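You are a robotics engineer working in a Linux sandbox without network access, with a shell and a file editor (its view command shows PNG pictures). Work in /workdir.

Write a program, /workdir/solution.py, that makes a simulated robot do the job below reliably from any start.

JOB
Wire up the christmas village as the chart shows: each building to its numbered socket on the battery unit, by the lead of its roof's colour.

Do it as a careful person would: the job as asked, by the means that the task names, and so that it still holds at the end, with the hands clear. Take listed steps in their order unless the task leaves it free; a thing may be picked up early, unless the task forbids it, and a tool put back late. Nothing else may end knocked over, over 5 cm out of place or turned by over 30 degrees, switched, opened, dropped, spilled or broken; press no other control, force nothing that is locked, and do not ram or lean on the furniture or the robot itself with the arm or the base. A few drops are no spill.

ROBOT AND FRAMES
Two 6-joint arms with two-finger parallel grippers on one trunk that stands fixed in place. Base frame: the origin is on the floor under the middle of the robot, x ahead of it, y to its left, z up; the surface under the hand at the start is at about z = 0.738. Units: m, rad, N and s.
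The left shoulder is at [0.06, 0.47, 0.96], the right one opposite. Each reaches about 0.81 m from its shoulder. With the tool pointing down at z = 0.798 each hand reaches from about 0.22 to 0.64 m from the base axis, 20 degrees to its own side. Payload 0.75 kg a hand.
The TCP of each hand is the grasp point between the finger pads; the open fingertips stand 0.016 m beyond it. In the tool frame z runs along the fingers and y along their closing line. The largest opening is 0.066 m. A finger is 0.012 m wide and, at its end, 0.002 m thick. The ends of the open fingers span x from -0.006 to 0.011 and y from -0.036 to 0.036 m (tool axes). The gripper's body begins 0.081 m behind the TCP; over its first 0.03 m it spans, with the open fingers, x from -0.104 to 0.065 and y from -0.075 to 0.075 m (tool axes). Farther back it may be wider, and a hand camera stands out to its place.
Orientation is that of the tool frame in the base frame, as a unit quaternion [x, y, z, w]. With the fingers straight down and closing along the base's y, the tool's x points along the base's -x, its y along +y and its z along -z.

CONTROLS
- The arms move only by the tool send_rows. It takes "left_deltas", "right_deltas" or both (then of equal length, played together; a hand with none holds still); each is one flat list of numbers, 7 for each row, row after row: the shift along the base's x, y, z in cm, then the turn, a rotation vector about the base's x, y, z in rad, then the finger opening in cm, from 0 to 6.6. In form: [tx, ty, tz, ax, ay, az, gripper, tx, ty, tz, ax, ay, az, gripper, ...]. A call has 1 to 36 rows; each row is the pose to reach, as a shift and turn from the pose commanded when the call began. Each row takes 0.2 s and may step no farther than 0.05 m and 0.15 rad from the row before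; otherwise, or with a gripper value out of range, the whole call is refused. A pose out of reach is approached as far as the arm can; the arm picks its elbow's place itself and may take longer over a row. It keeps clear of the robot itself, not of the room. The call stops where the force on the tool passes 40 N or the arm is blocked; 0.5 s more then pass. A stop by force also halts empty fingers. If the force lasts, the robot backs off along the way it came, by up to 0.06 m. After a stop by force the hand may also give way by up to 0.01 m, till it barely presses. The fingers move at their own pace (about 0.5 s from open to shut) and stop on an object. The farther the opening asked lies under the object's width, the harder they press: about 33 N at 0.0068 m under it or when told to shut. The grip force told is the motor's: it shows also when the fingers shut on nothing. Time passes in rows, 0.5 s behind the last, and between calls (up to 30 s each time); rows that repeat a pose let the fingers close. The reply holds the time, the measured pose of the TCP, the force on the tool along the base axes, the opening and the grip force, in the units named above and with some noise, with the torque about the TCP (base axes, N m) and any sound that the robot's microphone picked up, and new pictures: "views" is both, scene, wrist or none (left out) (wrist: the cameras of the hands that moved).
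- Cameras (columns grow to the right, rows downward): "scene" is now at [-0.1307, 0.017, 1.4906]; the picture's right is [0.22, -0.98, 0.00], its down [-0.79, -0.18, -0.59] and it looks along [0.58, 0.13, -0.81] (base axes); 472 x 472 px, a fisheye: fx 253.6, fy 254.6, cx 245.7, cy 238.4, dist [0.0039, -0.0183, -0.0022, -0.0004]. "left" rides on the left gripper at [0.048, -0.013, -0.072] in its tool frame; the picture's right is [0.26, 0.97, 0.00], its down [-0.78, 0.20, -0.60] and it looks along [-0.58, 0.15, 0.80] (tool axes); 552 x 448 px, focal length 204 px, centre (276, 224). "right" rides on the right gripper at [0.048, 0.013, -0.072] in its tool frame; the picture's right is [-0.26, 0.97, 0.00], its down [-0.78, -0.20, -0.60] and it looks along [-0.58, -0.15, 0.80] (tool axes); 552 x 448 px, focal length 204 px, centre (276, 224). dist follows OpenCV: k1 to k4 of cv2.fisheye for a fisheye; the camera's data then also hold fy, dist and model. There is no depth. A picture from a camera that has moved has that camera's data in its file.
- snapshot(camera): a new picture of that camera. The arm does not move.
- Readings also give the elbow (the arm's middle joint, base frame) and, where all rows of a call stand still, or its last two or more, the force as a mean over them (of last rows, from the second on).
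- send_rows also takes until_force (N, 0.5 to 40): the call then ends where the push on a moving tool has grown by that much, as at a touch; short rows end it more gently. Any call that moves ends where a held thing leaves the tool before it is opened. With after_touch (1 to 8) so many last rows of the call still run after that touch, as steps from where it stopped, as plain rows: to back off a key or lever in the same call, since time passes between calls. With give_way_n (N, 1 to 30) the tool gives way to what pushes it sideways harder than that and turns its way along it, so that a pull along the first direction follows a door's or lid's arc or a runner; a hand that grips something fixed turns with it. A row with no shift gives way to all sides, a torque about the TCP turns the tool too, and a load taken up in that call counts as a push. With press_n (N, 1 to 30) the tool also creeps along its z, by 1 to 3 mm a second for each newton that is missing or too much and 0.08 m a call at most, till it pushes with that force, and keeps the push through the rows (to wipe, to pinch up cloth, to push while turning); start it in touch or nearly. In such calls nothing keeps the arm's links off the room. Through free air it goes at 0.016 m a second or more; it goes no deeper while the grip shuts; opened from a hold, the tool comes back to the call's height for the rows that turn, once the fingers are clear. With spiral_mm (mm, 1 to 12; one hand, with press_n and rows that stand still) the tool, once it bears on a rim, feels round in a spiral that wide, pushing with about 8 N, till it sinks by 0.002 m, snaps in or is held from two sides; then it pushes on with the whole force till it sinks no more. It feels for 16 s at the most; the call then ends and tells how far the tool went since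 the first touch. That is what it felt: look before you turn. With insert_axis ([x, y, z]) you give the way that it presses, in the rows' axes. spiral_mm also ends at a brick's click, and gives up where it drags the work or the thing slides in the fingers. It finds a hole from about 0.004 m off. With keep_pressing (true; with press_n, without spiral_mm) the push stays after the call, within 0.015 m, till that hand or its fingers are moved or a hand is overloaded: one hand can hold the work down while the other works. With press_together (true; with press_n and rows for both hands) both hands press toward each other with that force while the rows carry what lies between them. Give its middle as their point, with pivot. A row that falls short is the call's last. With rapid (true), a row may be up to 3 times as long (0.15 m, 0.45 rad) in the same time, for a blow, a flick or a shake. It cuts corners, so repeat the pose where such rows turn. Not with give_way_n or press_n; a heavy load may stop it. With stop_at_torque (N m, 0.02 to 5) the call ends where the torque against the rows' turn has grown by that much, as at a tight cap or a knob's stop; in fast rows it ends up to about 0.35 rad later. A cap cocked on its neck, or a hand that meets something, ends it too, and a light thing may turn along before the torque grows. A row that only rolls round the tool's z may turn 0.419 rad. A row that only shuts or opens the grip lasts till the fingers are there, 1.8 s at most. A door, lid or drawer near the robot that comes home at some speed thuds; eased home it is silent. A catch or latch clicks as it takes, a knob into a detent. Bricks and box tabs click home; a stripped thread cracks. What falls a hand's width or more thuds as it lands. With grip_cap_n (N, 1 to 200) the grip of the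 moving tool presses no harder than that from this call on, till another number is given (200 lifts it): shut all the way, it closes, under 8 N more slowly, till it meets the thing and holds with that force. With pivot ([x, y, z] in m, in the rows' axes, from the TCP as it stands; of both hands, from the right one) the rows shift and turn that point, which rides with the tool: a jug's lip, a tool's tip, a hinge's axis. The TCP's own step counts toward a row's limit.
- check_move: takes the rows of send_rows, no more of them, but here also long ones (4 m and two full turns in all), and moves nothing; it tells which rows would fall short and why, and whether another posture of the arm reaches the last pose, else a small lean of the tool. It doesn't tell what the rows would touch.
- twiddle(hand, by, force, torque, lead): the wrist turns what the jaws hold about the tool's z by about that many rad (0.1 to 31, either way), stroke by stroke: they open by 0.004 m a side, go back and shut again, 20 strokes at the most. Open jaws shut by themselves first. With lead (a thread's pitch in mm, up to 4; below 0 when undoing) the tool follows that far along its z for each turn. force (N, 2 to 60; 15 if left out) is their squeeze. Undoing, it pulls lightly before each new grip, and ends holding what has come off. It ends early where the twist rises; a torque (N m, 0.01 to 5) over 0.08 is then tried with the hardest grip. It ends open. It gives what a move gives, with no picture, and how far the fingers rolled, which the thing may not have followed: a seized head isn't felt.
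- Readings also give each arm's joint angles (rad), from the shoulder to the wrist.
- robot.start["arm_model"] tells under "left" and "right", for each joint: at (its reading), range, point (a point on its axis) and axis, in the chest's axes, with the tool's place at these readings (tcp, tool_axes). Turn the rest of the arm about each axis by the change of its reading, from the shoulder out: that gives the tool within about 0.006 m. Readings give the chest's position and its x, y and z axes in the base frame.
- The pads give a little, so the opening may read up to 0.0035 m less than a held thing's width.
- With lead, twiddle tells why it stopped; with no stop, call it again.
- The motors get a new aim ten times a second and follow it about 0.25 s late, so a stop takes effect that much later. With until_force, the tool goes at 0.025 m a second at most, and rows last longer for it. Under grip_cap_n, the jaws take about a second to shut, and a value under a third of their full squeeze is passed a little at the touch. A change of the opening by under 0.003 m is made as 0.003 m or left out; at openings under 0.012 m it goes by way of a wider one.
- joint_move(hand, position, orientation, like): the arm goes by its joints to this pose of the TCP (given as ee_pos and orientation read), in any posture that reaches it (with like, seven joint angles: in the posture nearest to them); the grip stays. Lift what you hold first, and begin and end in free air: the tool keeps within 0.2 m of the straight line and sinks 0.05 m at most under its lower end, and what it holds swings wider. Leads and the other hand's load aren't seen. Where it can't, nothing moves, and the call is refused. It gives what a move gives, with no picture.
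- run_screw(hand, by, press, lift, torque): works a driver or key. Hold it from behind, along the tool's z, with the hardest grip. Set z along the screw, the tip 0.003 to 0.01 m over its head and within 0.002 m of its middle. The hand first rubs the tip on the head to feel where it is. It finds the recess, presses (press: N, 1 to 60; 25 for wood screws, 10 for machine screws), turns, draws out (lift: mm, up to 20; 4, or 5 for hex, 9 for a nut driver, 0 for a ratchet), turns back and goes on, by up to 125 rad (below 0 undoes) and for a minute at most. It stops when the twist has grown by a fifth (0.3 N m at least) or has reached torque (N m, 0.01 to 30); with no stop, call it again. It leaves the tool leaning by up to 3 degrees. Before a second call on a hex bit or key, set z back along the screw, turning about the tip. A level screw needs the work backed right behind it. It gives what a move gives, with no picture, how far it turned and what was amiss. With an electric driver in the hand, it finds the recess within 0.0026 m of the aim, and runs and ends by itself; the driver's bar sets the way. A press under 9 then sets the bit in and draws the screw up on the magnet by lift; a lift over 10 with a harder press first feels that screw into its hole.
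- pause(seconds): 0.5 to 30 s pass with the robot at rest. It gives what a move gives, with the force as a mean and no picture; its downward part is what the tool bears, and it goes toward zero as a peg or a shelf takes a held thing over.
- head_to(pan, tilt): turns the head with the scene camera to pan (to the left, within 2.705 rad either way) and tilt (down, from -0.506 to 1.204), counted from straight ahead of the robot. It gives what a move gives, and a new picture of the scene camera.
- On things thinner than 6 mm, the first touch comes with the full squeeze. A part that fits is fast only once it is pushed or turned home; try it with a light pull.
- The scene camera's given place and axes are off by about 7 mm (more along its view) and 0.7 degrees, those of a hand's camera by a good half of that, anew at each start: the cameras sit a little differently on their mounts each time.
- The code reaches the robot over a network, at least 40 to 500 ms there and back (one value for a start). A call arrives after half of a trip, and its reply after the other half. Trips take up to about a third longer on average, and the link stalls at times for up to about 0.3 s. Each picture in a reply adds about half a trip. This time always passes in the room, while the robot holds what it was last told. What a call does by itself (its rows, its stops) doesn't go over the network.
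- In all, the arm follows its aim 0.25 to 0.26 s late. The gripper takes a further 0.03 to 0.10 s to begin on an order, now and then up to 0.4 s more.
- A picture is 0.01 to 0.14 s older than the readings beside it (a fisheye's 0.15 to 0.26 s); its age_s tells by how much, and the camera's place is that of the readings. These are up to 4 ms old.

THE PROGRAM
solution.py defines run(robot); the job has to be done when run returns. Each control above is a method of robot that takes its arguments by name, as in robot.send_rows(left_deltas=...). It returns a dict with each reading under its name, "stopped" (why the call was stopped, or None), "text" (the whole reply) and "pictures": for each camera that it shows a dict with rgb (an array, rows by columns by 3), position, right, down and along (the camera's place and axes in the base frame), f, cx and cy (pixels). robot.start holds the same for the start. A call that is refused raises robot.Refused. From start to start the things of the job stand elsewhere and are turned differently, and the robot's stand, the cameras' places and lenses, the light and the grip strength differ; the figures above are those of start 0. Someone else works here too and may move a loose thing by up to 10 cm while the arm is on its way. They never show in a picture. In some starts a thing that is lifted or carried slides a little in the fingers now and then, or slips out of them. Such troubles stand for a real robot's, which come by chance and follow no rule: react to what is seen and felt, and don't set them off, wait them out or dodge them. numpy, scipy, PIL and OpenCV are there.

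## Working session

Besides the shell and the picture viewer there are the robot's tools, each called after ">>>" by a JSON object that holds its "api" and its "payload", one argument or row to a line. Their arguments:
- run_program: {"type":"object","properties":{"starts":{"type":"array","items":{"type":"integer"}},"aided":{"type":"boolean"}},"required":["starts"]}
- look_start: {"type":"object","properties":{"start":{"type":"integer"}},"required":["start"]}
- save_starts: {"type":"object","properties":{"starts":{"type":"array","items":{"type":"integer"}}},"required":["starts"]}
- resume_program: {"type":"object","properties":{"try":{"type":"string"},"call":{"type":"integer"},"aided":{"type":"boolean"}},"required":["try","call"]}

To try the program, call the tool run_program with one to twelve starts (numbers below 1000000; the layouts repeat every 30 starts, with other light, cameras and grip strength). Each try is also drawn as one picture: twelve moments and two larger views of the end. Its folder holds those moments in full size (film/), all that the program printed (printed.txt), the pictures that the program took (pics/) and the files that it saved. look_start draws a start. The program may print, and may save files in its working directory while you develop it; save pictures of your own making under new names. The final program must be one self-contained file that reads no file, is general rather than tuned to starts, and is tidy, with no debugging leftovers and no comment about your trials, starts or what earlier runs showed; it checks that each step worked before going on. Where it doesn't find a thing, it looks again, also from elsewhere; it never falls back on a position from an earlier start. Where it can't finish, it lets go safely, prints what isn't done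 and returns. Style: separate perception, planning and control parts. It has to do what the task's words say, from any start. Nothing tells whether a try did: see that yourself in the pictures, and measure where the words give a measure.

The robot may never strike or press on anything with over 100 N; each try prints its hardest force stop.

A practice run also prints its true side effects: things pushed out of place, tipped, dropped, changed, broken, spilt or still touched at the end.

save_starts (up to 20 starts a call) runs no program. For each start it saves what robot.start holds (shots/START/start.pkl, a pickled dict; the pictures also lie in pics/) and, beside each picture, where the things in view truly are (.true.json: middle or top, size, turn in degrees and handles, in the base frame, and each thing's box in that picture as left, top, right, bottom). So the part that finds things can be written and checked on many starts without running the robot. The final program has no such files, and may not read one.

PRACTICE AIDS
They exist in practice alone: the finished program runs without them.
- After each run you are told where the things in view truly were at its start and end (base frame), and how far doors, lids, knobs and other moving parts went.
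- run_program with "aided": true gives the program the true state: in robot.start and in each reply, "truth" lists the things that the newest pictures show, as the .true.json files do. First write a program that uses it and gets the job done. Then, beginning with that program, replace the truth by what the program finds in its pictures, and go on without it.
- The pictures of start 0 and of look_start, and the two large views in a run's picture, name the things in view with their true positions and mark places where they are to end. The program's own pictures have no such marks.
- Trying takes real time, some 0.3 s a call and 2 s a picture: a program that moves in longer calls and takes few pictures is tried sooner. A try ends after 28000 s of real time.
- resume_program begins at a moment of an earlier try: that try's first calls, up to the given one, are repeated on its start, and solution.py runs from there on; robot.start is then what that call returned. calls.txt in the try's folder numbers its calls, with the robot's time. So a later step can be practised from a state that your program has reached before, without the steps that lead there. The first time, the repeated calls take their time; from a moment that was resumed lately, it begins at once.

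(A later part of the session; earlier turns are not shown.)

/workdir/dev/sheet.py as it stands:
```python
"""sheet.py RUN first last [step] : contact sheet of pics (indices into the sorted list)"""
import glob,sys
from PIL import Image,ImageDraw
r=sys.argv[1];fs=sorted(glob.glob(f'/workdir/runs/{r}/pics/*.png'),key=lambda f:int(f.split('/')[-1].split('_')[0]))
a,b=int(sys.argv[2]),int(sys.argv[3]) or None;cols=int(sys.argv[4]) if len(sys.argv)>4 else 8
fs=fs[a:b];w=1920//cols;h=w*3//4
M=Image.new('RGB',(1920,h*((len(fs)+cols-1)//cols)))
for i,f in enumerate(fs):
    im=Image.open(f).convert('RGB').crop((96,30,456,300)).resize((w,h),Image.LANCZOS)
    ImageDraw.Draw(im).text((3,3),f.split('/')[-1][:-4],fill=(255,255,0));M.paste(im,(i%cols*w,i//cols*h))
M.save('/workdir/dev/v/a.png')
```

```bash
cd /workdir; cat src/60_job.py
```

```text
# ----------------------------------------------------------------------------
# The job
# ----------------------------------------------------------------------------

MOST_FAILURES, MOST_FAILURES_IN_ALL = 6, 16         # for one end, and for the whole job


class Job:
    def __init__(self, robot):
        self.village = Village()
        self.arms = {name: Arm(robot, name) for name in SIDE}
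        self.hands = {name: Hand(arm, self.village) for name, arm in self.arms.items()}
        self.survey = Survey(robot, self.hands, self.village)
        self.troubles = {}                  # what last went wrong at each end

    def run(self):
        try:
            self.survey.first_look()
            self.wire_up()
            if self.survey.check_connections():
                self.wire_up()
        except Setback as setback:
            print(f"Stopped: {setback}.")
        finally:
            self.clear_hands()
        KEEP("scene", View(self.survey.robot.snapshot(camera="scene")["pictures"]["scene"]))
        self.report()

    def wire_up(self):
        """Make all connections; one that has failed three times waits for the others."""
        order, failures = working_order(self.village), Counter()
        while sum(failures.values()) < MOST_FAILURES_IN_ALL:
            pending = [end for end in order if end not in self.village.seated and failures[end] < MOST_FAILURES]
            if not pending:
                return
            end = next_end(sorted(pending, key=lambda end: failures[end] // 3), self.village, self.arms.values())
            try:
                self.connect(end, warily=failures[end] > 0)
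            except Setback as setback:
                NOTE("SETBACK", end, setback)
                failures[end] += 1
                self.troubles[end] = str(setback)
                for hand in self.hands.values():
                    hand.recover()
            for hand in self.hands.values():
                hand.planner.tried.clear()
            KEEP("scene", View(self.survey.robot.snapshot(camera="scene")["pictures"]["scene"]))

    def connect(self, end, warily):
        """Take a plug and put it in; one that no hand can take for that is first laid otherwise."""
        if warily:
            self.survey.look_again(end)
        socket, laid = self.village.socket(end), None
        takers = [hand for hand in self.hands.values() if hand.planner.difficulty(end) < np.inf]
        for _ in range(3 if takers else 0):
            plugs = inner_first(self.survey.find_lead(end.colour, warily and not laid), socket)
            if laid:
                plugs.sort(key=lambda plug: np.linalg.norm(plug.middle - laid.middle))
            for plug in plugs:
                lies = self.village.lying(plug)
                if lies and (hand := self.take(plug, lambda planner: planner.grasps_for(plug, socket))):
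                    return hand.plug_in(end)
                if hand := self.take(plug, lambda planner: planner.moving_grasps(plug, warily)):
                    laid = hand.lay(hand if hand in takers else takers[0])
                    break
            else:
                break
        raise Setback("the plug or its socket is out of reach")

    def take(self, plug, grasps):
        """Pick up a plug by the best grasp that the hands' planners offer; gives the hand that has it, or None."""
        choices = [(hand, option) for hand in self.hands.values() for option in grasps(hand.planner)]
        if not choices:
            return None
        hand, option = min(choices, key=lambda choice: choice[1].cost)
        plug.score = 0.0
        self.survey.use(hand).pick(plug, option)
        return hand

    def clear_hands(self):
        for hand, _ in product(self.hands.values(), range(2)):
            try:
                if hand.held:
                    hand.recover()
                hand.park()
            except Setback:
                hand.recover()

    def report(self):
        village = self.village
        for end in (End(colour, at_unit) for colour, at_unit in product(COLOURS, (False, True))):
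            if end not in village.seated:
                print(f"Not done: the {end} ({self.troubles.get(end, 'not begun')}).")
            elif end in village.unsnapped:
                print(f"Not done: the {end} (the plug stands in its socket, but has not snapped home).")
        print(f"{len(village.seated - village.unsnapped)} of {2 * SOCKETS} plugs are home in their sockets.")


def run(robot):
    Job(robot).run()
```

```bash
cd /workdir; cat src/55_handling.py
```

```text
# ----------------------------------------------------------------------------
# Control: one hand at work
# ----------------------------------------------------------------------------

# Where the pin is while the hole is looked at: before, over and beside it. The last three are for when cords hide it.
SIGHTING_STATIONS = [(0.04, 0.06, 0), (0, 0.045, 0), (0, 0.012, 0), (0.015, 0.03, 0), (0, 0.06, 0.02), (0, 0.06, -0.02)]
SLEEVE_AT = 0.018                           # from a plug's middle
PINCH_DEPTH = 0.0185                        # so far below a sleeve a held pin would end when the fingertips pinch it
CORD_CELLS = 18                             # how much of a held plug's portrait a cord covers at least
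TUG = 3.2                                   # N; more than friction shows while the hand rises
HELD_BACK = 0.009                           # more than a free hand falls short of its aim
HARDEST_PUSH = 31                           # N; one step more still stays under the robot's own limit
RIGHTING = 2000                             # N for each metre that the pushing hand has drifted


class Hand:
    """Looks at things with one arm, takes plugs, lays them down and plugs them in."""

    def __init__(self, arm, village):
        self.arm, self.village = arm, village
        self.planner = PlugPlanner(arm, village)
        self.grasp = self.held = self.origin = None       # the held plug: in the tool's frame, and as it lay
        self.parked = False
        self.snags = Counter()              # how often a cord has come along with a plug of each colour
        self.middles_seen = [0.0]           # where, between the fingers, the camera has shown held plugs

    def go(self, posture, low=False):
        path = self.planner.route(posture, self.held, low)
        if path is None:
            raise Setback(f"there is no clear way for the {self.arm.hand} arm")
        self.parked = False
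        self.arm.travel(path)
        NOTE(" go", self.arm.hand, len(path), np.round(np.degrees(posture)))

    def begin(self, option, low=False):
        self.planner.tried.append(option.posture)
        self.go(option.posture, low)

    def park(self):
        if not self.parked:
            self.go(self.planner.rest_posture())
            self.parked = True

    def look_at(self, points, directions, distances):
        """A view of all these points, or None."""
        postures = self.planner.viewpoints(points, directions, distances)
        if not postures:
            return None
        self.go(min(postures, key=lambda q: effort(q, self.arm.posture)))
        if self.arm.opening != WIDE_OPEN:
            self.arm.grip(WIDE_OPEN)
        return self.arm.look()

    def pick(self, plug, option):
        arm, grasp, crossed = self.arm, option.move, False
        NOTE("PICK", arm.hand, plug, np.degrees([grasp.dip, grasp.skew, grasp.lean]), option.cost)
        arm.grip(grasp.opening)
        self.begin(option)
        if self.village.lying(plug):
            plug, crossed = self.come_down_on(plug, grasp)
        else:
            for up in (JUST_OVER, 0.004, 0):
                arm.glide(grasp.pose(plug, 0, up), 0.006)
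        arm.grip(0)
        NOTE("  shut", arm.reading("grip_width"), arm.reading("finger_force"), np.round((arm.pose.p - grasp.pose(plug).p) * 1e3, 1))
        if not arm.holds_plug():
            KEEP("miss", arm.look(), plug=plug)
            raise Setback(f"the fingers did not get the {plug.colour} plug alone")
        self.grasp = Grasp(np.arctan2(-arm.pose.R[2, 2], arm.pose.R[2, 0]), 0, grasp.sense)
        self.held, self.origin = self.grasp.held(plug.colour), plug
        if crossed and self.planner.can_slide(plug, grasp, 0.035):
            self.carry(grasp.pose(plug, 0.035, 0.008), 0.006)
        self.carry(grasp.way(plug)[0])
        view = arm.look()
        self.check_grip(view)
        if self.carries_cord(view):
            self.shed_cord(taut=False)

    def carry(self, goal, pace=0.012):
        """Glide with a plug, and feel whether a cord holds it back."""
        self.arm.glide(goal, pace)
        if np.hypot(*(self.arm.pose.p - goal.p)[:2]) > HELD_BACK:
            self.shed_cord(taut=True)

    def shed_cord(self, taut):
        """Lay down a plug that has brought a cord along: by turns farther back, and where the cords have slack."""
        colour = self.held.colour
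        NOTE("  SHED", taut)
        self.snags[colour] += 1
        self.origin = off_the_cord(self.origin, self.village, backward=not taut and self.snags[colour] % 2 == 1)
        self.lay()
        raise Setback(f"a cord has come along with the {colour} plug")

    def carries_cord(self, view):
        """Whether a cord shows at the held plug, and stays there as the hand moves aside."""
        arm = self.arm
        suspect = cords_on(view, self.held.carried(arm.pose))
        if suspect.sum() > CORD_CELLS:
            _, across, along = arm.pose.R.T
            arm.glide(arm.pose.shifted(-0.015 * np.sign(across[0]) * across - 0.018 * along))
            view = arm.look()
            NOTE("  SUSPECT", suspect.sum())
            suspect = (mean_over(suspect, np.ones((3, 3))) > 0.1) & cords_on(view, self.held.carried(arm.pose))
            NOTE("  then", suspect.sum())
        return suspect.sum() > CORD_CELLS

    def come_down_on(self, plug, grasp):
        """Set the open fingers down round a lying plug; gives that as last seen, and whether cords cross it."""
        arm = self.arm
        view = arm.look()
        found = refind_plug(view, plug)
        KEEP("pick", view, plug=plug, found=found)
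        if found is None:
            raise Setback(f"the {plug.colour} plug is not where it was seen")
        cords = cords_beside(view, Pose.level(found.middle + 0.004 * UP, yaw_of(grasp.sense * found.axis)))
        back = self.planner.run_up(found, grasp, cords)
        NOTE("  SHOVEL" if back else "  refound", back, np.round((found.middle - plug.middle) * 1e3, 1), round(found.score, 2), np.round(cords[::3] * 1e3))
        arm.glide(grasp.pose(found, back, JUST_OVER))
        plug = refind_plug(arm.look(), found) or found
        if back:
            arm.touch_down(grasp.pose(plug, back), 0.005)
            rest = arm.pose.p[2] - grasp.pose(plug).p[2]
            arm.glide(grasp.pose(plug, 0, rest + 0.003), 0.004)
            arm.touch_down(grasp.pose(plug, 0, rest), 0.003)
        else:
            arm.touch_down(grasp.pose(plug), 0.005)
        return plug, np.any(abs(cords) < PLUG_HALF)

    def check_grip(self, view):
        if not self.arm.holds_plug():
            KEEP("lost", view)
            raise Setback(f"the {self.held.colour} plug slipped")
        self.held = held_plug(view, self.arm.mount, self.held)
        self.middles_seen.append(self.held.middle[1])
        self.held.middle[1] = np.median(self.middles_seen)
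        NOTE("  held", np.round(self.held.middle * 1e3, 1), round(np.degrees(np.arctan2(self.held.axis[0], self.held.axis[2])), 1), round(self.held.score, 2))
        KEEP("held", view, held=self.held, pose=self.arm.pose)

    def lay(self, taker=None):
        """Put the held plug down, turned so that the taker can plug it in; with no taker, by a short, low way."""
        arm = self.arm
        plug, option = self.planner.laying(self.origin, self.grasp, taker and taker.planner)
        if plug is None:
            raise Setback("there is no room to lay the plug down")
        NOTE("LAY", arm.hand, plug)
        self.begin(option, low=not taker)
        arm.glide(option.move.pose(plug, 0, JUST_OVER))
        arm.touch_down(option.move.pose(plug), 0.005)
        self.village.loose.insert(0, plug)
        self.let_go()
        return plug

    def let_go(self):
        arm = self.arm
        arm.bear(0)
        arm.grip(RELEASE_OPENING)
        self.held = None
        self.withdraw()

    def withdraw(self):
        """Draw the fingers back from under any cord; among other cords the hand first rises, unless one tugs at it."""
        arm = self.arm
        for pose in self.planner.way_up() if self.held or self.planner.hemmed_in() else []:
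            arm.glide(pose)
            if arm.reading("mean force")[2] < -TUG:
                NOTE("  TUG")
                break
        arm.glide(arm.pose.shifted(0.025 * UP - 0.05 * arm.pose.R[:, 2]))

    def recover(self):
        """After a setback: put down what is held, get clear of the work, and shun the move that failed."""
        self.planner.failed += self.planner.tried[-1:]
        with suppress(Setback):
            if self.held and self.arm.holds_plug():
                if self.arm.pose.R[2, 0] < 0:
                    self.withdraw()
                self.lay(self)
                return
        with suppress(Setback):
            if not self.parked:
                self.let_go()

    def plug_in(self, end):
        arm = self.arm
        insertion, view = self.approach(end)
        hole = self.close_in(insertion, self.village.socket(end).p, view)
        arm.snapped = False
        for ahead in (-0.0014, -0.0034, 0.001):
            if self.enter(insertion, hole + ahead * heading(insertion.azimuth)):
                break
            arm.bear(0)
            arm.glide(arm.pose.shifted(0.008 * UP), 0.004)
            self.check_grip(arm.look())
        else:
            raise Setback("the pin did not find the socket")
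        self.seat(insertion, hole)
        self.let_go()
        view = arm.look()
        KEEP("seated", view, hole=hole, end=end)
        if not (arm.snapped or plug_stands_in(view, hole, end.colour)) or shows_empty(view, hole):
            raise Setback("the plug did not stay in its socket")
        self.village.seated.add(end)
        if not arm.snapped:
            self.village.unsnapped.add(end)

    def approach(self, end):
        """Bring the plug before its socket, also if that has been moved; gives the insertion and a view."""
        for _ in range(3):
            option = cheapest(self.planner.insertions(self.held, self.village.socket(end), 1.15), self.arm.posture)
            if option is None:
                break
            NOTE("INSERT", end, self.village.socket(end).p, round(np.degrees(option.move.azimuth)), option.cost)
            self.begin(option)
            view = self.arm.look()
            if follow_socket(view, self.village, end) < 2 * NOTABLE_SHIFT:
                return option.move, view
            NOTE("MOVED", end)
        raise Setback(f"the {self.arm.hand} hand can't bring the plug to its socket")

    def close_in(self, insertion, hole, view):
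        """Bring the pin near the hole, looking at both on the way; gives the hole's place."""
        arm, rays, level = self.arm, [], hole[2]
        across = heading(insertion.azimuth + np.pi / 2)
        for count, (back, up, aside) in enumerate(SIGHTING_STATIONS):
            if count:
                self.carry(insertion.pose(self.held, hole + aside * across, back, up))
                view = arm.look()
            self.check_grip(view)
            seen = sight_hole(view, hole, 0.007 if rays else 0.014)
            KEEP("hole", view, hole=hole, seen=seen)
            if seen is not None:
                rays.append((view.camera.p, seen))
                NOTE("  hole", np.round((seen - hole) * 1e3, 1), np.round(crossing(rays, level) * 1e3, 1))
                hole = crossing(rays, level)
            if count >= 2 and len(rays) >= 2:
                break
        if not rays:
            raise Setback("the socket is not to be seen")
        if count > 2:
            arm.glide(insertion.pose(self.held, hole, 0, 0.03))
            arm.glide(insertion.pose(self.held, hole, 0, 0.012))
        return hole

    def tip_from(self, hole):
        return self.arm.pose.to_world(self.held.tip) - hole

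    def enter(self, insertion, hole):
        """Set the pin on the hole and work it in; tells whether it has gone in."""
        arm = self.arm
        for up in (0.007, 0.0045, 0.003, 0.003, 0.003):
            arm.glide(insertion.pose(self.held, hole, 0, up), 0.002)
            if up <= 0.003 and np.hypot(*self.tip_from(hole)[:2]) < 0.0007:
                break
        if np.hypot(*self.tip_from(hole)[:2]) > 0.006:
            raise Setback("something holds the hand back")
        for up in (0, -0.002, -0.004):
            arm.glide(insertion.pose(self.held, hole, 0, up), 0.0015)
            if self.tip_from(hole)[2] - up > 0.0012:
                break
        touched = self.tip_from(hole)[2]
        for push in (4, 6.5, 9, 9):
            arm.bear(push, 0.002)
            if self.tip_from(hole)[2] < max(-0.0032, touched - 0.003):
                break
        NOTE("  ENTER", self.tip_from(hole)[2] < max(-0.0022, touched - 0.002), push, round(touched * 1e3, 1), np.round(self.tip_from(hole) @ turn(UP * insertion.azimuth) * 1e3, 1), _tilt(self))
        KEEP("entered", None, hole=hole, held=self.held, pose=arm.pose, arm=arm.hand, azimuth=insertion.azimuth)
        return self.tip_from(hole)[2] < max(-0.0022, touched - 0.002)

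    def seat(self, insertion, hole):
        """Push the plug till it snaps home; if it slides in the fingers or jams, press on its shoulder."""
        arm = self.arm
        with suppress(Setback):
            self.push(0.008)
        self.held = self.grasp.held(self.held.colour)
        if not arm.snapped:
            with suppress(Setback):
                arm.grip(RELEASE_OPENING)
                self.press_shoulder(insertion, Plug(self.held.colour, hole + HALF_SEATED * UP, -UP))
        for beyond in (0.001, 0.001, 0.004, -0.003, 0.002, 0):
            with suppress(Setback):
                plug = None if arm.snapped else self.look_over(insertion, hole)
                if plug is None:
                    return
                self.press_shoulder(insertion, plug, beyond)

    def press_shoulder(self, insertion, plug, beyond=0.0):
        """Pinch a standing plug's sleeve, bring that over its pin (or so far beyond), and push."""
        arm, sleeve = self.arm, plug.middle - SLEEVE_AT * plug.axis
        for pace in (0.006, 0.002, 0.002):
            arm.glide(insertion.pose(self.held, sleeve, 0, -PINCH_DEPTH), pace)
        arm.grip(0)
        NOTE("  SHOULDER", arm.reading("grip_width"), _tilt(self))
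        shift = (plug.tip - sleeve) * [0.9, 0.9, 0] + beyond * heading(insertion.azimuth)
        if np.linalg.norm(shift) > 0.0025:
            upright = arm.pose.shifted(shift)
            for _ in range(2):
                arm.glide(upright, 0.002)
            NOTE("  righted", arm.reading("grip_width"), _tilt(self))
        if arm.reading("grip_width") > 0.0006:
            self.push(0.016)

    def look_over(self, insertion, hole):
        """Let go of a plug that stands in a socket, and look at it on the way up; gives it as it leans, or None."""
        arm, views = self.arm, []
        arm.grip(RELEASE_OPENING)
        for up in (0.005, 0.022, 0.04):
            arm.glide(insertion.pose(self.held, hole, 0, up), 0.006)
            views.append(arm.look())
            KEEP("over", views[-1], hole=hole, colour=self.held.colour)
        plug = standing_plug(views, hole, self.held.colour)
        NOTE("  STANDS", np.round((plug.middle - hole) * 1e3, 1), np.round(np.degrees(plug.axis[:2]), 1), round(plug.score, 2), _tilt(self))
        return None if plug.score < 0.2 or shows_empty(views[-1], hole) else plug

    def push(self, depth):
        """Push down ever harder, without drifting aside, till the plug snaps in or the hand has sunk so far."""
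        arm, start = self.arm, self.arm.pose.p
        for push in range(5, 36, 3):
            drift = arm.pose.p - start
            if arm.snapped or drift[2] < -depth or arm.reading("mean force")[2] > HARDEST_PUSH:
                break
            arm.bear(push, aside=np.clip(-RIGHTING * drift * [1, 1, 0], -5, 5))
            NOTE("  press", push, np.round((arm.pose.p - start) * 1e3, 1), arm.reading("mean force"), _tilt(self), arm.reading("grip_width"))
        arm.bear(0)
        NOTE("  HOME", arm.snapped, push - 3, np.round((arm.pose.p - start) * 1e3, 1), _tilt(self))
```

```bash
cd /workdir/dev; python sheet.py 057_start224 -64 -16 8
```

```text
(no output)
```

View /workdir/dev/v/a.png

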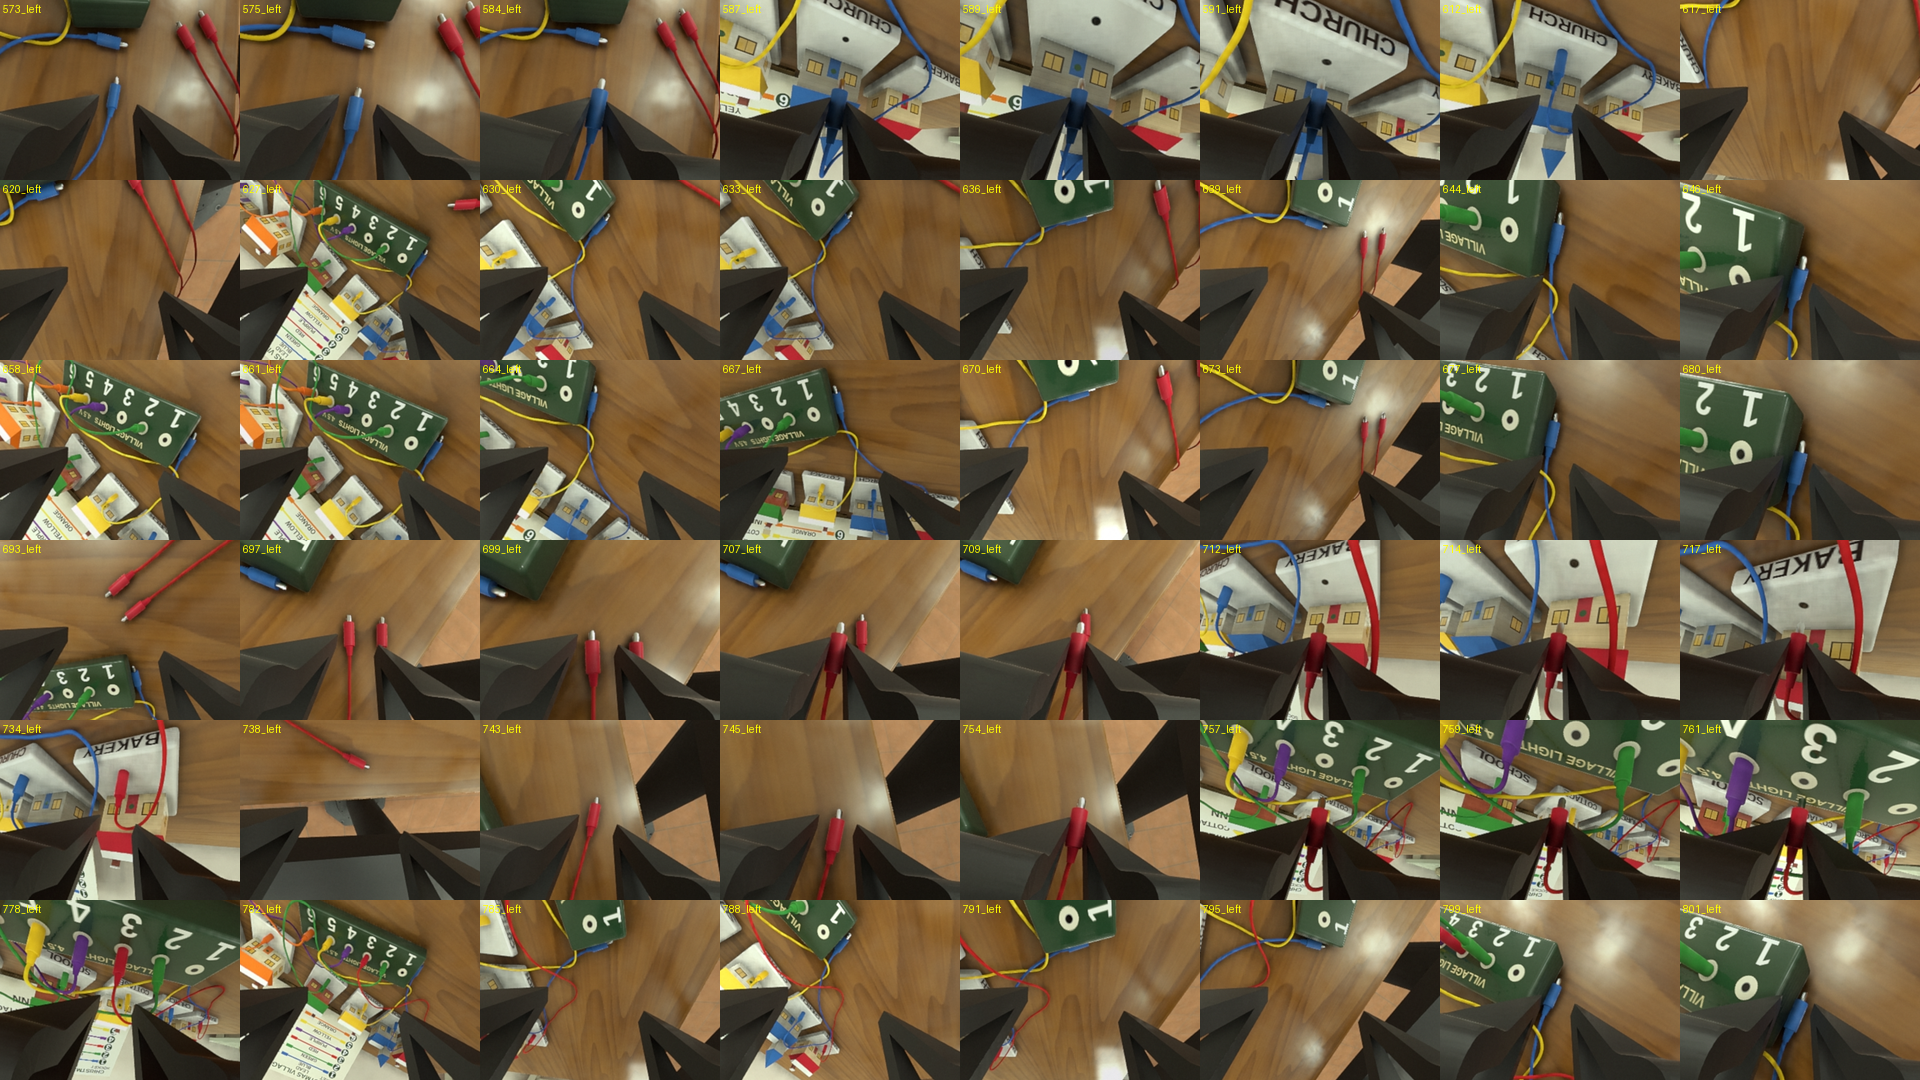

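```bash
cd /workdir; cat src/58_survey.py src/40_planning.py
```

```text
# ----------------------------------------------------------------------------
# Control: looking round
# ----------------------------------------------------------------------------

# Where to look first for leads: ahead of the battery unit, and out to either side of it.
LEAD_PLACES = [(0.03, 0.19), (-0.11, 0.17), (-0.12, 0.03), (-0.1, 0.31), (-0.22, 0.17)]
UNIT_MARKINGS = np.array(list(product((-0.05, 0.02), np.linspace(-0.125, 0.125, 6), [0])))     # their outline


def spread_about(middle, half_x, half_y, half_z=0.0):
    return middle + np.array(list(product((-1, 0, 1), repeat=3))) * [half_x, half_y, half_z]


class Survey:
    """Takes the cameras to the things and keeps the picture of the village up to date."""

    def __init__(self, robot, hands, village):
        self.robot, self.hands, self.village = robot, hands, village
        self.sightings, self.buildings_seen = [], []

    def use(self, hand):
        """Only one arm is over the table at a time."""
        for other in self.hands.values():
            if other is not hand:
                other.park()
        return hand

    def look_at(self, points, directions, distances, hand=None):
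        """A view of the points by this hand, else by the nearer one if it can; None if there is none."""
        nearer_first = sorted(self.hands.values(), key=lambda hand: -SIDE[hand.arm.hand] * points[:, 1].mean()
                              - (0 if hand.parked else 0.1))
        for hand in [hand] if hand else nearer_first:
            with suppress(Setback):
                if view := self.use(hand).look_at(points, directions, distances):
                    return view
        return None

    def first_look(self):
        village = self.village
        self.find_unit()
        for name in ("right", "left"):
            hand = self.use(self.hands[name])
            self.calibrate(hand)
            for aside in (0.36, 0.2, 0.02):
                self.look_for_buildings(village.unit.p + [0.15, SIDE[name] * aside, 0], hand)
        for ahead, aside in product((0.2, 0.1, 0.28), (0.44, 0.28, 0.1, -0.1, -0.28, -0.44)):
            if len({seen.colour for seen in self.buildings_seen}) < len(COLOURS):
                self.look_for_buildings(village.unit.p + [ahead, aside, 0])
        marks = self.fit()
        for colour in {seen.colour for seen in self.buildings_seen}:
            yaw = np.median([seen.frame.yaw for seen in self.buildings_seen if seen.colour == colour])
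            village.buildings[colour] = Pose.level(marks[colour], yaw)
        village.face = np.median([unit_face(sighting.view, village.unit) for sighting in self.sightings
                                  if sighting.height == UNIT_HEIGHT], 0)
        if not village.buildings:
            raise Setback("no building was found")
        self.read_chart()
        for side, (ahead, aside) in product((1, -1), LEAD_PLACES):
            colours = [colour for colour in village.buildings if village.side(colour) == side]
            if any(len(village.plugs(colour, SURE)) < 2 for colour in colours):
                self.look_for_plugs(village.unit.p + [ahead, side * aside, 0])
        NOTE("survey", village.table, village.unit.p, {c: f.p for c, f in village.buildings.items()}, village.chart)

    def find_unit(self):
        self.use(None)
        for pan, tilt in ((0.0, 0.9), (0.4, 0.8), (-0.4, 0.8)):
            self.robot.head_to(pan=pan, tilt=tilt)
            view = View(self.robot.snapshot(camera="scene")["pictures"]["scene"])
            KEEP("scene", view)
            self.village.unit = find_unit_roughly(view, self.village.table)
            if self.village.unit:
                return
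        raise Setback("the battery unit was not found")

    def calibrate(self, hand):
        """Look at the unit's markings from many sides, to learn the errors of an arm and its camera."""
        corners, sightings = self.village.unit.to_world(UNIT_MARKINGS), []
        for distances in ((0.17, 0.22, 0.28), (0.25, 0.32)):
            postures = hand.planner.viewpoints(corners, looking_down(range(0, 360, 30), (42, 58, 75)), distances, True)
            for posture in varied(postures, hand.arm.posture, 11):
                with suppress(Setback):
                    hand.go(posture)
                    view = hand.arm.look()
                    KEEP("cal", view)
                    sightings += filter(None, [sight_unit(view, self.village.unit)])
            if len(sightings) >= 7:
                break
        if len(sightings) < 4:
            raise Setback(f"the {hand.arm.hand} camera can't make out the battery unit")
        self.sightings += sightings
        self.fit()

    def fit(self):
        self.village.table, marks = adjust(self.sightings, self.village.table)
        self.village.unit = unit_from_marks(marks)
        return marks

    def buildings_about(self, place, hand=None):
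        place = np.r_[place[:2], self.village.table + BASE_HEIGHT]
        view = self.look_at(spread_about(place + [0.01, 0, 0.03], 0.07, 0.15, 0.03),
                            looking_down((-30, -15, 0, 15, 30), (50, 60)), (0.28, 0.33), hand)
        KEEP("houses", view)
        return [seen for seen in (find_buildings(view, place, 0.15, 0.3) if view else [])
                if np.linalg.norm(seen.frame.p - view.camera.p) < 0.45]

    def look_for_buildings(self, place, hand=None):
        found = self.buildings_about(place, hand)
        if found:
            view = found[0].view
            self.buildings_seen += found
            self.sightings.append(Sighting(view, [seen.colour for seen in found], BASE_HEIGHT,
                                           np.array([seen.frame.p for seen in found])))
            view.calibration.white = np.median([seen.white for seen in self.buildings_seen
                                                if seen.view.calibration is view.calibration], 0)

    def look_down_on(self, place):
        return self.look_at(spread_about(np.r_[place[:2], self.village.table], 0.05, 0.05),
                            looking_down(range(0, 360, 60), (75,)) + [-UP], (0.21, 0.26))

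    def unit_about(self, frame):
        view = self.look_at(frame.to_world(UNIT_MARKINGS), looking_down(range(0, 360, 30), (58, 75)), (0.25, 0.31))
        NOTE("UNIT", view and (f := locate_unit(view, self.village.face, frame, 0.12, 0.6)) and np.round((f.to_world(socket_places()) - frame.to_world(socket_places()))[[0, 5], :2] * 1e3).tolist())
        return view and locate_unit(view, self.village.face, frame, 0.12, 0.6)

    def look_again(self, end):
        """Make sure of the places of the battery unit and of an end's building, which may have been moved."""
        village, sockets = self.village, socket_places()
        found = self.unit_about(village.unit)
        if found and np.abs(found.to_world(sockets) - village.unit.to_world(sockets)).max() > NOTABLE_SHIFT:
            village.unit = self.unit_about(found) or village.unit
        for seen in [] if end.at_unit else self.buildings_about(village.socket(end).p):
            if seen.colour == end.colour and np.linalg.norm(seen.frame.p - village.socket(end).p) > NOTABLE_SHIFT:
                NOTE("MOVED", end, seen.frame.p - village.socket(end).p)
                village.buildings[end.colour] = seen.frame

    def check_connections(self):
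        """Look at all the sockets once more; gives the ends whose plugs have come out."""
        village, unseen, empty = self.village, set(self.village.seated), set()
        for end in sorted(unseen, key=lambda end: -village.socket(end).p[1]):
            view = end in unseen and self.look_at(spread_about(village.socket(end).p, 0.03, 0.1, 0.02),
                                                  looking_down((-30, 0, 30), (55, 65)), (0.27, 0.31))
            for other in list(unseen) if view else []:
                hole = village.socket(other).p
                if in_plain_sight(view, hole):
                    unseen.remove(other)
                    if shows_empty(view, hole) and not plug_stands_in(view, hole, other.colour):
                        empty.add(other)
            KEEP("check", view or None)
        NOTE("CHECK", [str(end) for end in empty], len(unseen))
        village.seated -= empty
        village.unsnapped -= empty
        return empty

    def read_chart(self):
        village = self.village
        middle = np.mean([frame.p for frame in village.buildings.values()], 0) + [0.24, 0, 0.13]
        for aside, up in product((0, 0.15, -0.15), (0, 0.06)):
            view = self.look_at(spread_about(middle + [0, aside, up], 0.02, 0.2, 0.12),
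                                looking_down((-20, 0, 20), (30, 38)), (0.42, 0.48))
            KEEP("chart", view)
            village.chart = view and read_chart(view, middle + [0, aside, 0])
            if village.chart:
                return
        raise Setback("the chart could not be read")

    def look_for_plugs(self, place, colour=None):
        """Look down on a place, for this colour also under cords; plugs that no longer show are marked as gone."""
        village = self.village
        view = self.look_down_on(place)
        if view is None:
            return []
        found = find_plugs(view, village)
        if colour and not any(plug.colour == colour and plug.score > SURE for plug in found):
            found += [replace(plug, score=min(plug.score, SURE))
                      for plug in find_plugs(unveiled(view, colour), village) if plug.colour == colour]
        KEEP("leads", view, found=found)
        NOTE(" plugs at", place[:2], [(plug.colour, round(plug.score, 2)) for plug in found])
        for plug in village.loose:
            if in_plain_sight(view, plug.middle):
                plug.score = 0.0
        former, cords = village.cords, cords_below(view, village.table)
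        village.cords = np.vstack([former[~in_plain_sight(view, former)], cords[in_plain_sight(view, cords)]])
        fair = [plug for plug in found if plug.score > 2 * LIKELY]
        village.loose = fair + [plug for plug in village.loose if not any(
            other.colour == plug.colour and (not plug.score or np.linalg.norm(other.middle - plug.middle) < 0.025)
            for other in fair)]
        return found

    def inspect(self, plug):
        """Look from three sides at what seems to be a plug; gives it as it lies or hangs, or None."""
        points, views = spread_about(plug.middle + 0.02 * unit(plug.seen_from - plug.middle), 0.035, 0.035, 0.03), []
        for azimuth in (0, 120, 240):
            directions = looking_down((azimuth - 25, azimuth, azimuth + 25), (64, 72))
            views += filter(None, [self.look_at(points, directions, (0.18, 0.22, 0.26))])
            KEEP("inspect", views[-1] if views else None, plug=plug)
        if len(views) < 2:
            return None
        found = plug_in_space(views, plug)
        NOTE("INSPECT", len(views), plug.middle, found)
        if found.score > LIKELY and all(block.distance(found.middle) > 0.004 for block in self.village.uprights()):
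            return self.village.lying(found) or found
        return None

    def find_lead(self, colour, warily):
        """The loose plugs of a colour: looked for where they last were, then all over the table."""
        village, refuted = self.village, []
        known = village.plugs(colour)
        likely = known[0].middle if known else village.unit.p + [-0.06, 0.18 * village.side(colour), 0]
        grid = [village.unit.p + [x, y, 0] for x, y in product((-0.13, 0.03, 0.13), np.arange(-0.45, 0.46, 0.15))]
        places, doubtful = [likely] + sorted(grid, key=lambda place: np.linalg.norm(place - likely)), []
        for count, place in enumerate(places, 1):
            plugs = [plug for plug in self.look_for_plugs(place, colour) if plug.colour == colour]
            if not warily and any(plug.score > SURE for plug in plugs):
                return [plug for plug in plugs if plug.score > SURE]
            doubtful = sorted(doubtful + [replace(plug) for plug in plugs], key=lambda plug: plug.score)
            worth_a_look = FAINT if count in (8, 15, len(places)) else 2 * LIKELY
            while doubtful and doubtful[-1].score > worth_a_look and len(refuted) < count:
                plug = doubtful.pop()
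                if all(np.linalg.norm(plug.middle - other) > 0.015 for other in refuted):
                    if found := self.inspect(plug):
                        return [found]
                    refuted.append(plug.middle)
        raise Setback(f"no loose {colour} plug was found")
# ----------------------------------------------------------------------------
# Planning: postures, routes and places to look from
# ----------------------------------------------------------------------------

JOINT_MARGIN = 0.1
MOST_STRETCH = 0.596
LEAST_BEND = 0.25                           # rows can't follow a wrist that is nearly straight
FOREARM_RADIUS = 0.045
OVER_CORDS = 0.145                          # the height at which a held plug passes over arched cords
ARCH = 0.09                                 # how far from its plug such an arch may stand
GAZE = unit([0.0, -0.62, 1.0])              # in the camera's frame, into the part free of fingers


class Planner:
    """Chooses one arm's motions among the known obstacles. Postures are true joint angles."""

    def __init__(self, arm, village):
        self.arm, self.village, self.kinematics = arm, village, arm.kinematics
        shoulder = Pose(self.kinematics.shoulder)
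        self.body = [Block(shoulder, (-1, 0.123), (-2, 2), shoulder.p[2] - 0.128),      # the plate under the arms
                     Block(shoulder, (-0.1, 0.1), (-0.11, 0.11), shoulder.p[2] + 0.04)]

    def margin(self, q):
        return self.kinematics.margin(q - self.arm.calibration.offsets)

    def postures(self, pose, any_bend=False):
        return [q for q in self.kinematics.postures(pose) if self.margin(q) > JOINT_MARGIN
                and (any_bend or q[4] > LEAST_BEND) and self.kinematics.stretch(pose) < MOST_STRETCH]

    def clearance(self, q, opening, blocks):
        """The least distance of the hand and the forearm from the obstacles."""
        tool, _, places = self.kinematics.chain(q)
        hand, forearm = tool.to_world(hand_points(opening)), np.linspace(places[2], places[3], 10)
        points = np.vstack([hand, forearm])
        radii = np.r_[np.zeros(len(hand)), np.full(len(forearm), FOREARM_RADIUS)]
        lowest = (points[:, 2] - radii).min()
        read = self.kinematics.forward(q - self.arm.calibration.offsets).to_world(hand_points(opening))
        return min([(block.distance(points) - radii).min() for block in blocks if block.top > lowest - 0.05]
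                   + [2 * block.distance(read).min() for block in self.body] + [0.05])

    def legs(self, start, goal, stray, depth=4):
        """Postures between which even joint motion keeps the TCP near the straight line."""
        forward = self.kinematics.forward
        middle = (forward(start).p + forward(goal).p) / 2
        off = forward((start + goal) / 2).p - middle
        if depth == 0 or (np.linalg.norm(off) < stray and off[2] > -0.03):
            return [goal]
        halfway = self.kinematics.placed(middle, (start + goal)[3:] / 2)
        return self.legs(start, halfway, stray, depth - 1) + self.legs(halfway, goal, stray, depth - 1)

    def hemmed_in(self):
        """Whether the camera hangs under the hand where the cord of a seated plug may arch."""
        tool, sockets = self.arm.pose, map(self.village.socket, self.village.seated)
        camera = tool.to_world(CAMERA_BACK)
        return tool.R[2, 0] < 0 and any(np.hypot(*(socket.p - camera)[:2]) < ARCH for socket in sockets)

    def way_up(self):
        """The poses by which the camera rises ahead of arched cords, which it would hook on going back."""
        tool = self.arm.pose
        ahead = np.clip(MOST_STRETCH + 0.004 - self.kinematics.stretch(tool), 0, 0.012) * heading(yaw_of(tool.R[:, 2]))
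        return [tool.shifted(min(up / 0.02, 1) * ahead + up * UP) for up in (0.012, 0.02, 0.032, 0.044, 0.056)]

    def route(self, goal, held, low):
        """A clear way from here, over the cords unless it is to be low; with a plug it keeps near the straight line."""
        start, blocks, opening = self.arm.posture, self.village.blocks(), self.arm.opening
        stray, room = (0.03, 0.04) if held else (0.1, 0.03)
        ends = [(self.kinematics.forward(q).p, q[3:]) for q in (start, goal)]
        wanted = min(room, *(self.clearance(q, opening, blocks) - 0.003 for q in (start, goal)))
        lowest = self.village.table + OVER_CORDS
        level = max(lowest, *(place[2] for place, _ in ends))
        heights = [lowest, *(level + np.array([0.01, 0.04, 0.08, 0.13, 0.2])), 0]
        best = (-np.inf, None)
        for height, share in product(sorted(heights) if low else heights, (1, 0.3)):
            stops = [start, *(self.kinematics.placed(np.r_[place[:2], height], wrist)
                              for place, wrist in ends if height > place[2] + 0.01), goal]
            path = [q for a, b in zip(stops, stops[1:]) for q in self.legs(a, b, stray * share)]
            swept = np.vstack([np.linspace(a, b, 2 + int(effort(a, b) / 0.12)) for a, b in zip([start] + path, path)])
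            clearance = min(self.clearance(q, opening, blocks) for q in swept[1:])
            if min(map(self.margin, path)) < 0.02:
                continue
            if clearance >= wanted:
                return path
            best = max(best, (clearance, path), key=lambda option: option[0])
        return best[1] if best[0] > min(0, wanted) else None

    def rest_posture(self):
        """Fingers down, close before the shoulder: clear of the table, the other arm and the head's view."""
        place = self.kinematics.shoulder + [0.24, 0.03 * SIDE[self.arm.hand], 0.09]
        return self.kinematics.postures(Pose(place, frame_from(-UP, -heading(0))))[0]

    def viewpoints(self, points, directions, distances, any_bend=False):
        """Postures from which the open hand's camera sees all the points."""
        target, blocks, mount = np.mean(points, 0), self.village.blocks(), self.arm.mount
        free, aimed = self.arm.free_pixels(WIDE_OPEN), frame_from(GAZE, np.array([1.0, 0, 0])).T
        found = []
        for direction, distance, spin in product(directions, distances, np.radians(np.arange(0, 360, 30))):
            axes = frame_from(direction, heading(0.1)) @ turn(UP * spin) @ aimed
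            camera = Pose(target - direction * distance, axes)
            tool = camera * mount.inverse()
            pixels = self.arm.lens.pixels(camera.to_local(points)).astype(int)
            if tool.R[2, 2] > -0.15 or (pixels < 8).any() or (pixels >= self.arm.lens.size - 8).any():
                continue
            if free[pixels[:, 1], pixels[:, 0]].all() and self.in_front(tool):
                found += [q for q in self.postures(tool, any_bend) if self.clearance(q, WIDE_OPEN, blocks) > 0.02]
        return found

    def in_front(self, tool):
        """Whether the hand and wrist keep well away from the robot's own trunk and shoulder."""
        ends = np.array([tool.p, tool.p - tool.R[:, 2] * WRIST_TO_TCP]) - self.kinematics.shoulder
        return ends[:, 0].min() > 0.08 and np.linalg.norm(ends[:, :2], axis=1).min() > 0.2


def looking_down(azimuths, dips):
    """Directions of view for all pairs of these angles, given in degrees."""
    return [heading(a) * np.cos(d) - UP * np.sin(d) for a, d in product(np.radians(azimuths), np.radians(dips))]


def effort(a, b):
    """About how long it takes from one posture to another."""
    return float(np.linalg.norm((a - b) * [2, 2, 2, 1, 1, 1]))


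def varied(postures, start, count):
    """Some postures that differ as much as can be, in an order that makes a short tour."""
    weighted = np.array(postures) * [3, 3, 3, 1, 1.5, 0.7]
    chosen = [int(np.argmin([effort(q, start) for q in postures]))]
    while len(chosen) < min(count, len(postures)):
        chosen.append(int(np.linalg.norm(weighted[:, None] - weighted[chosen], axis=-1).min(1).argmax()))
    tour = [start] + [postures[i] for i in chosen]
    for _, (i, j) in product(range(4), combinations(range(1, len(tour) + 1), 2)):
        other = tour[:i] + tour[i:j][::-1] + tour[j:]
        if sum(map(effort, other, other[1:])) < sum(map(effort, tour, tour[1:])):
            tour = other
    return tour[1:]
```

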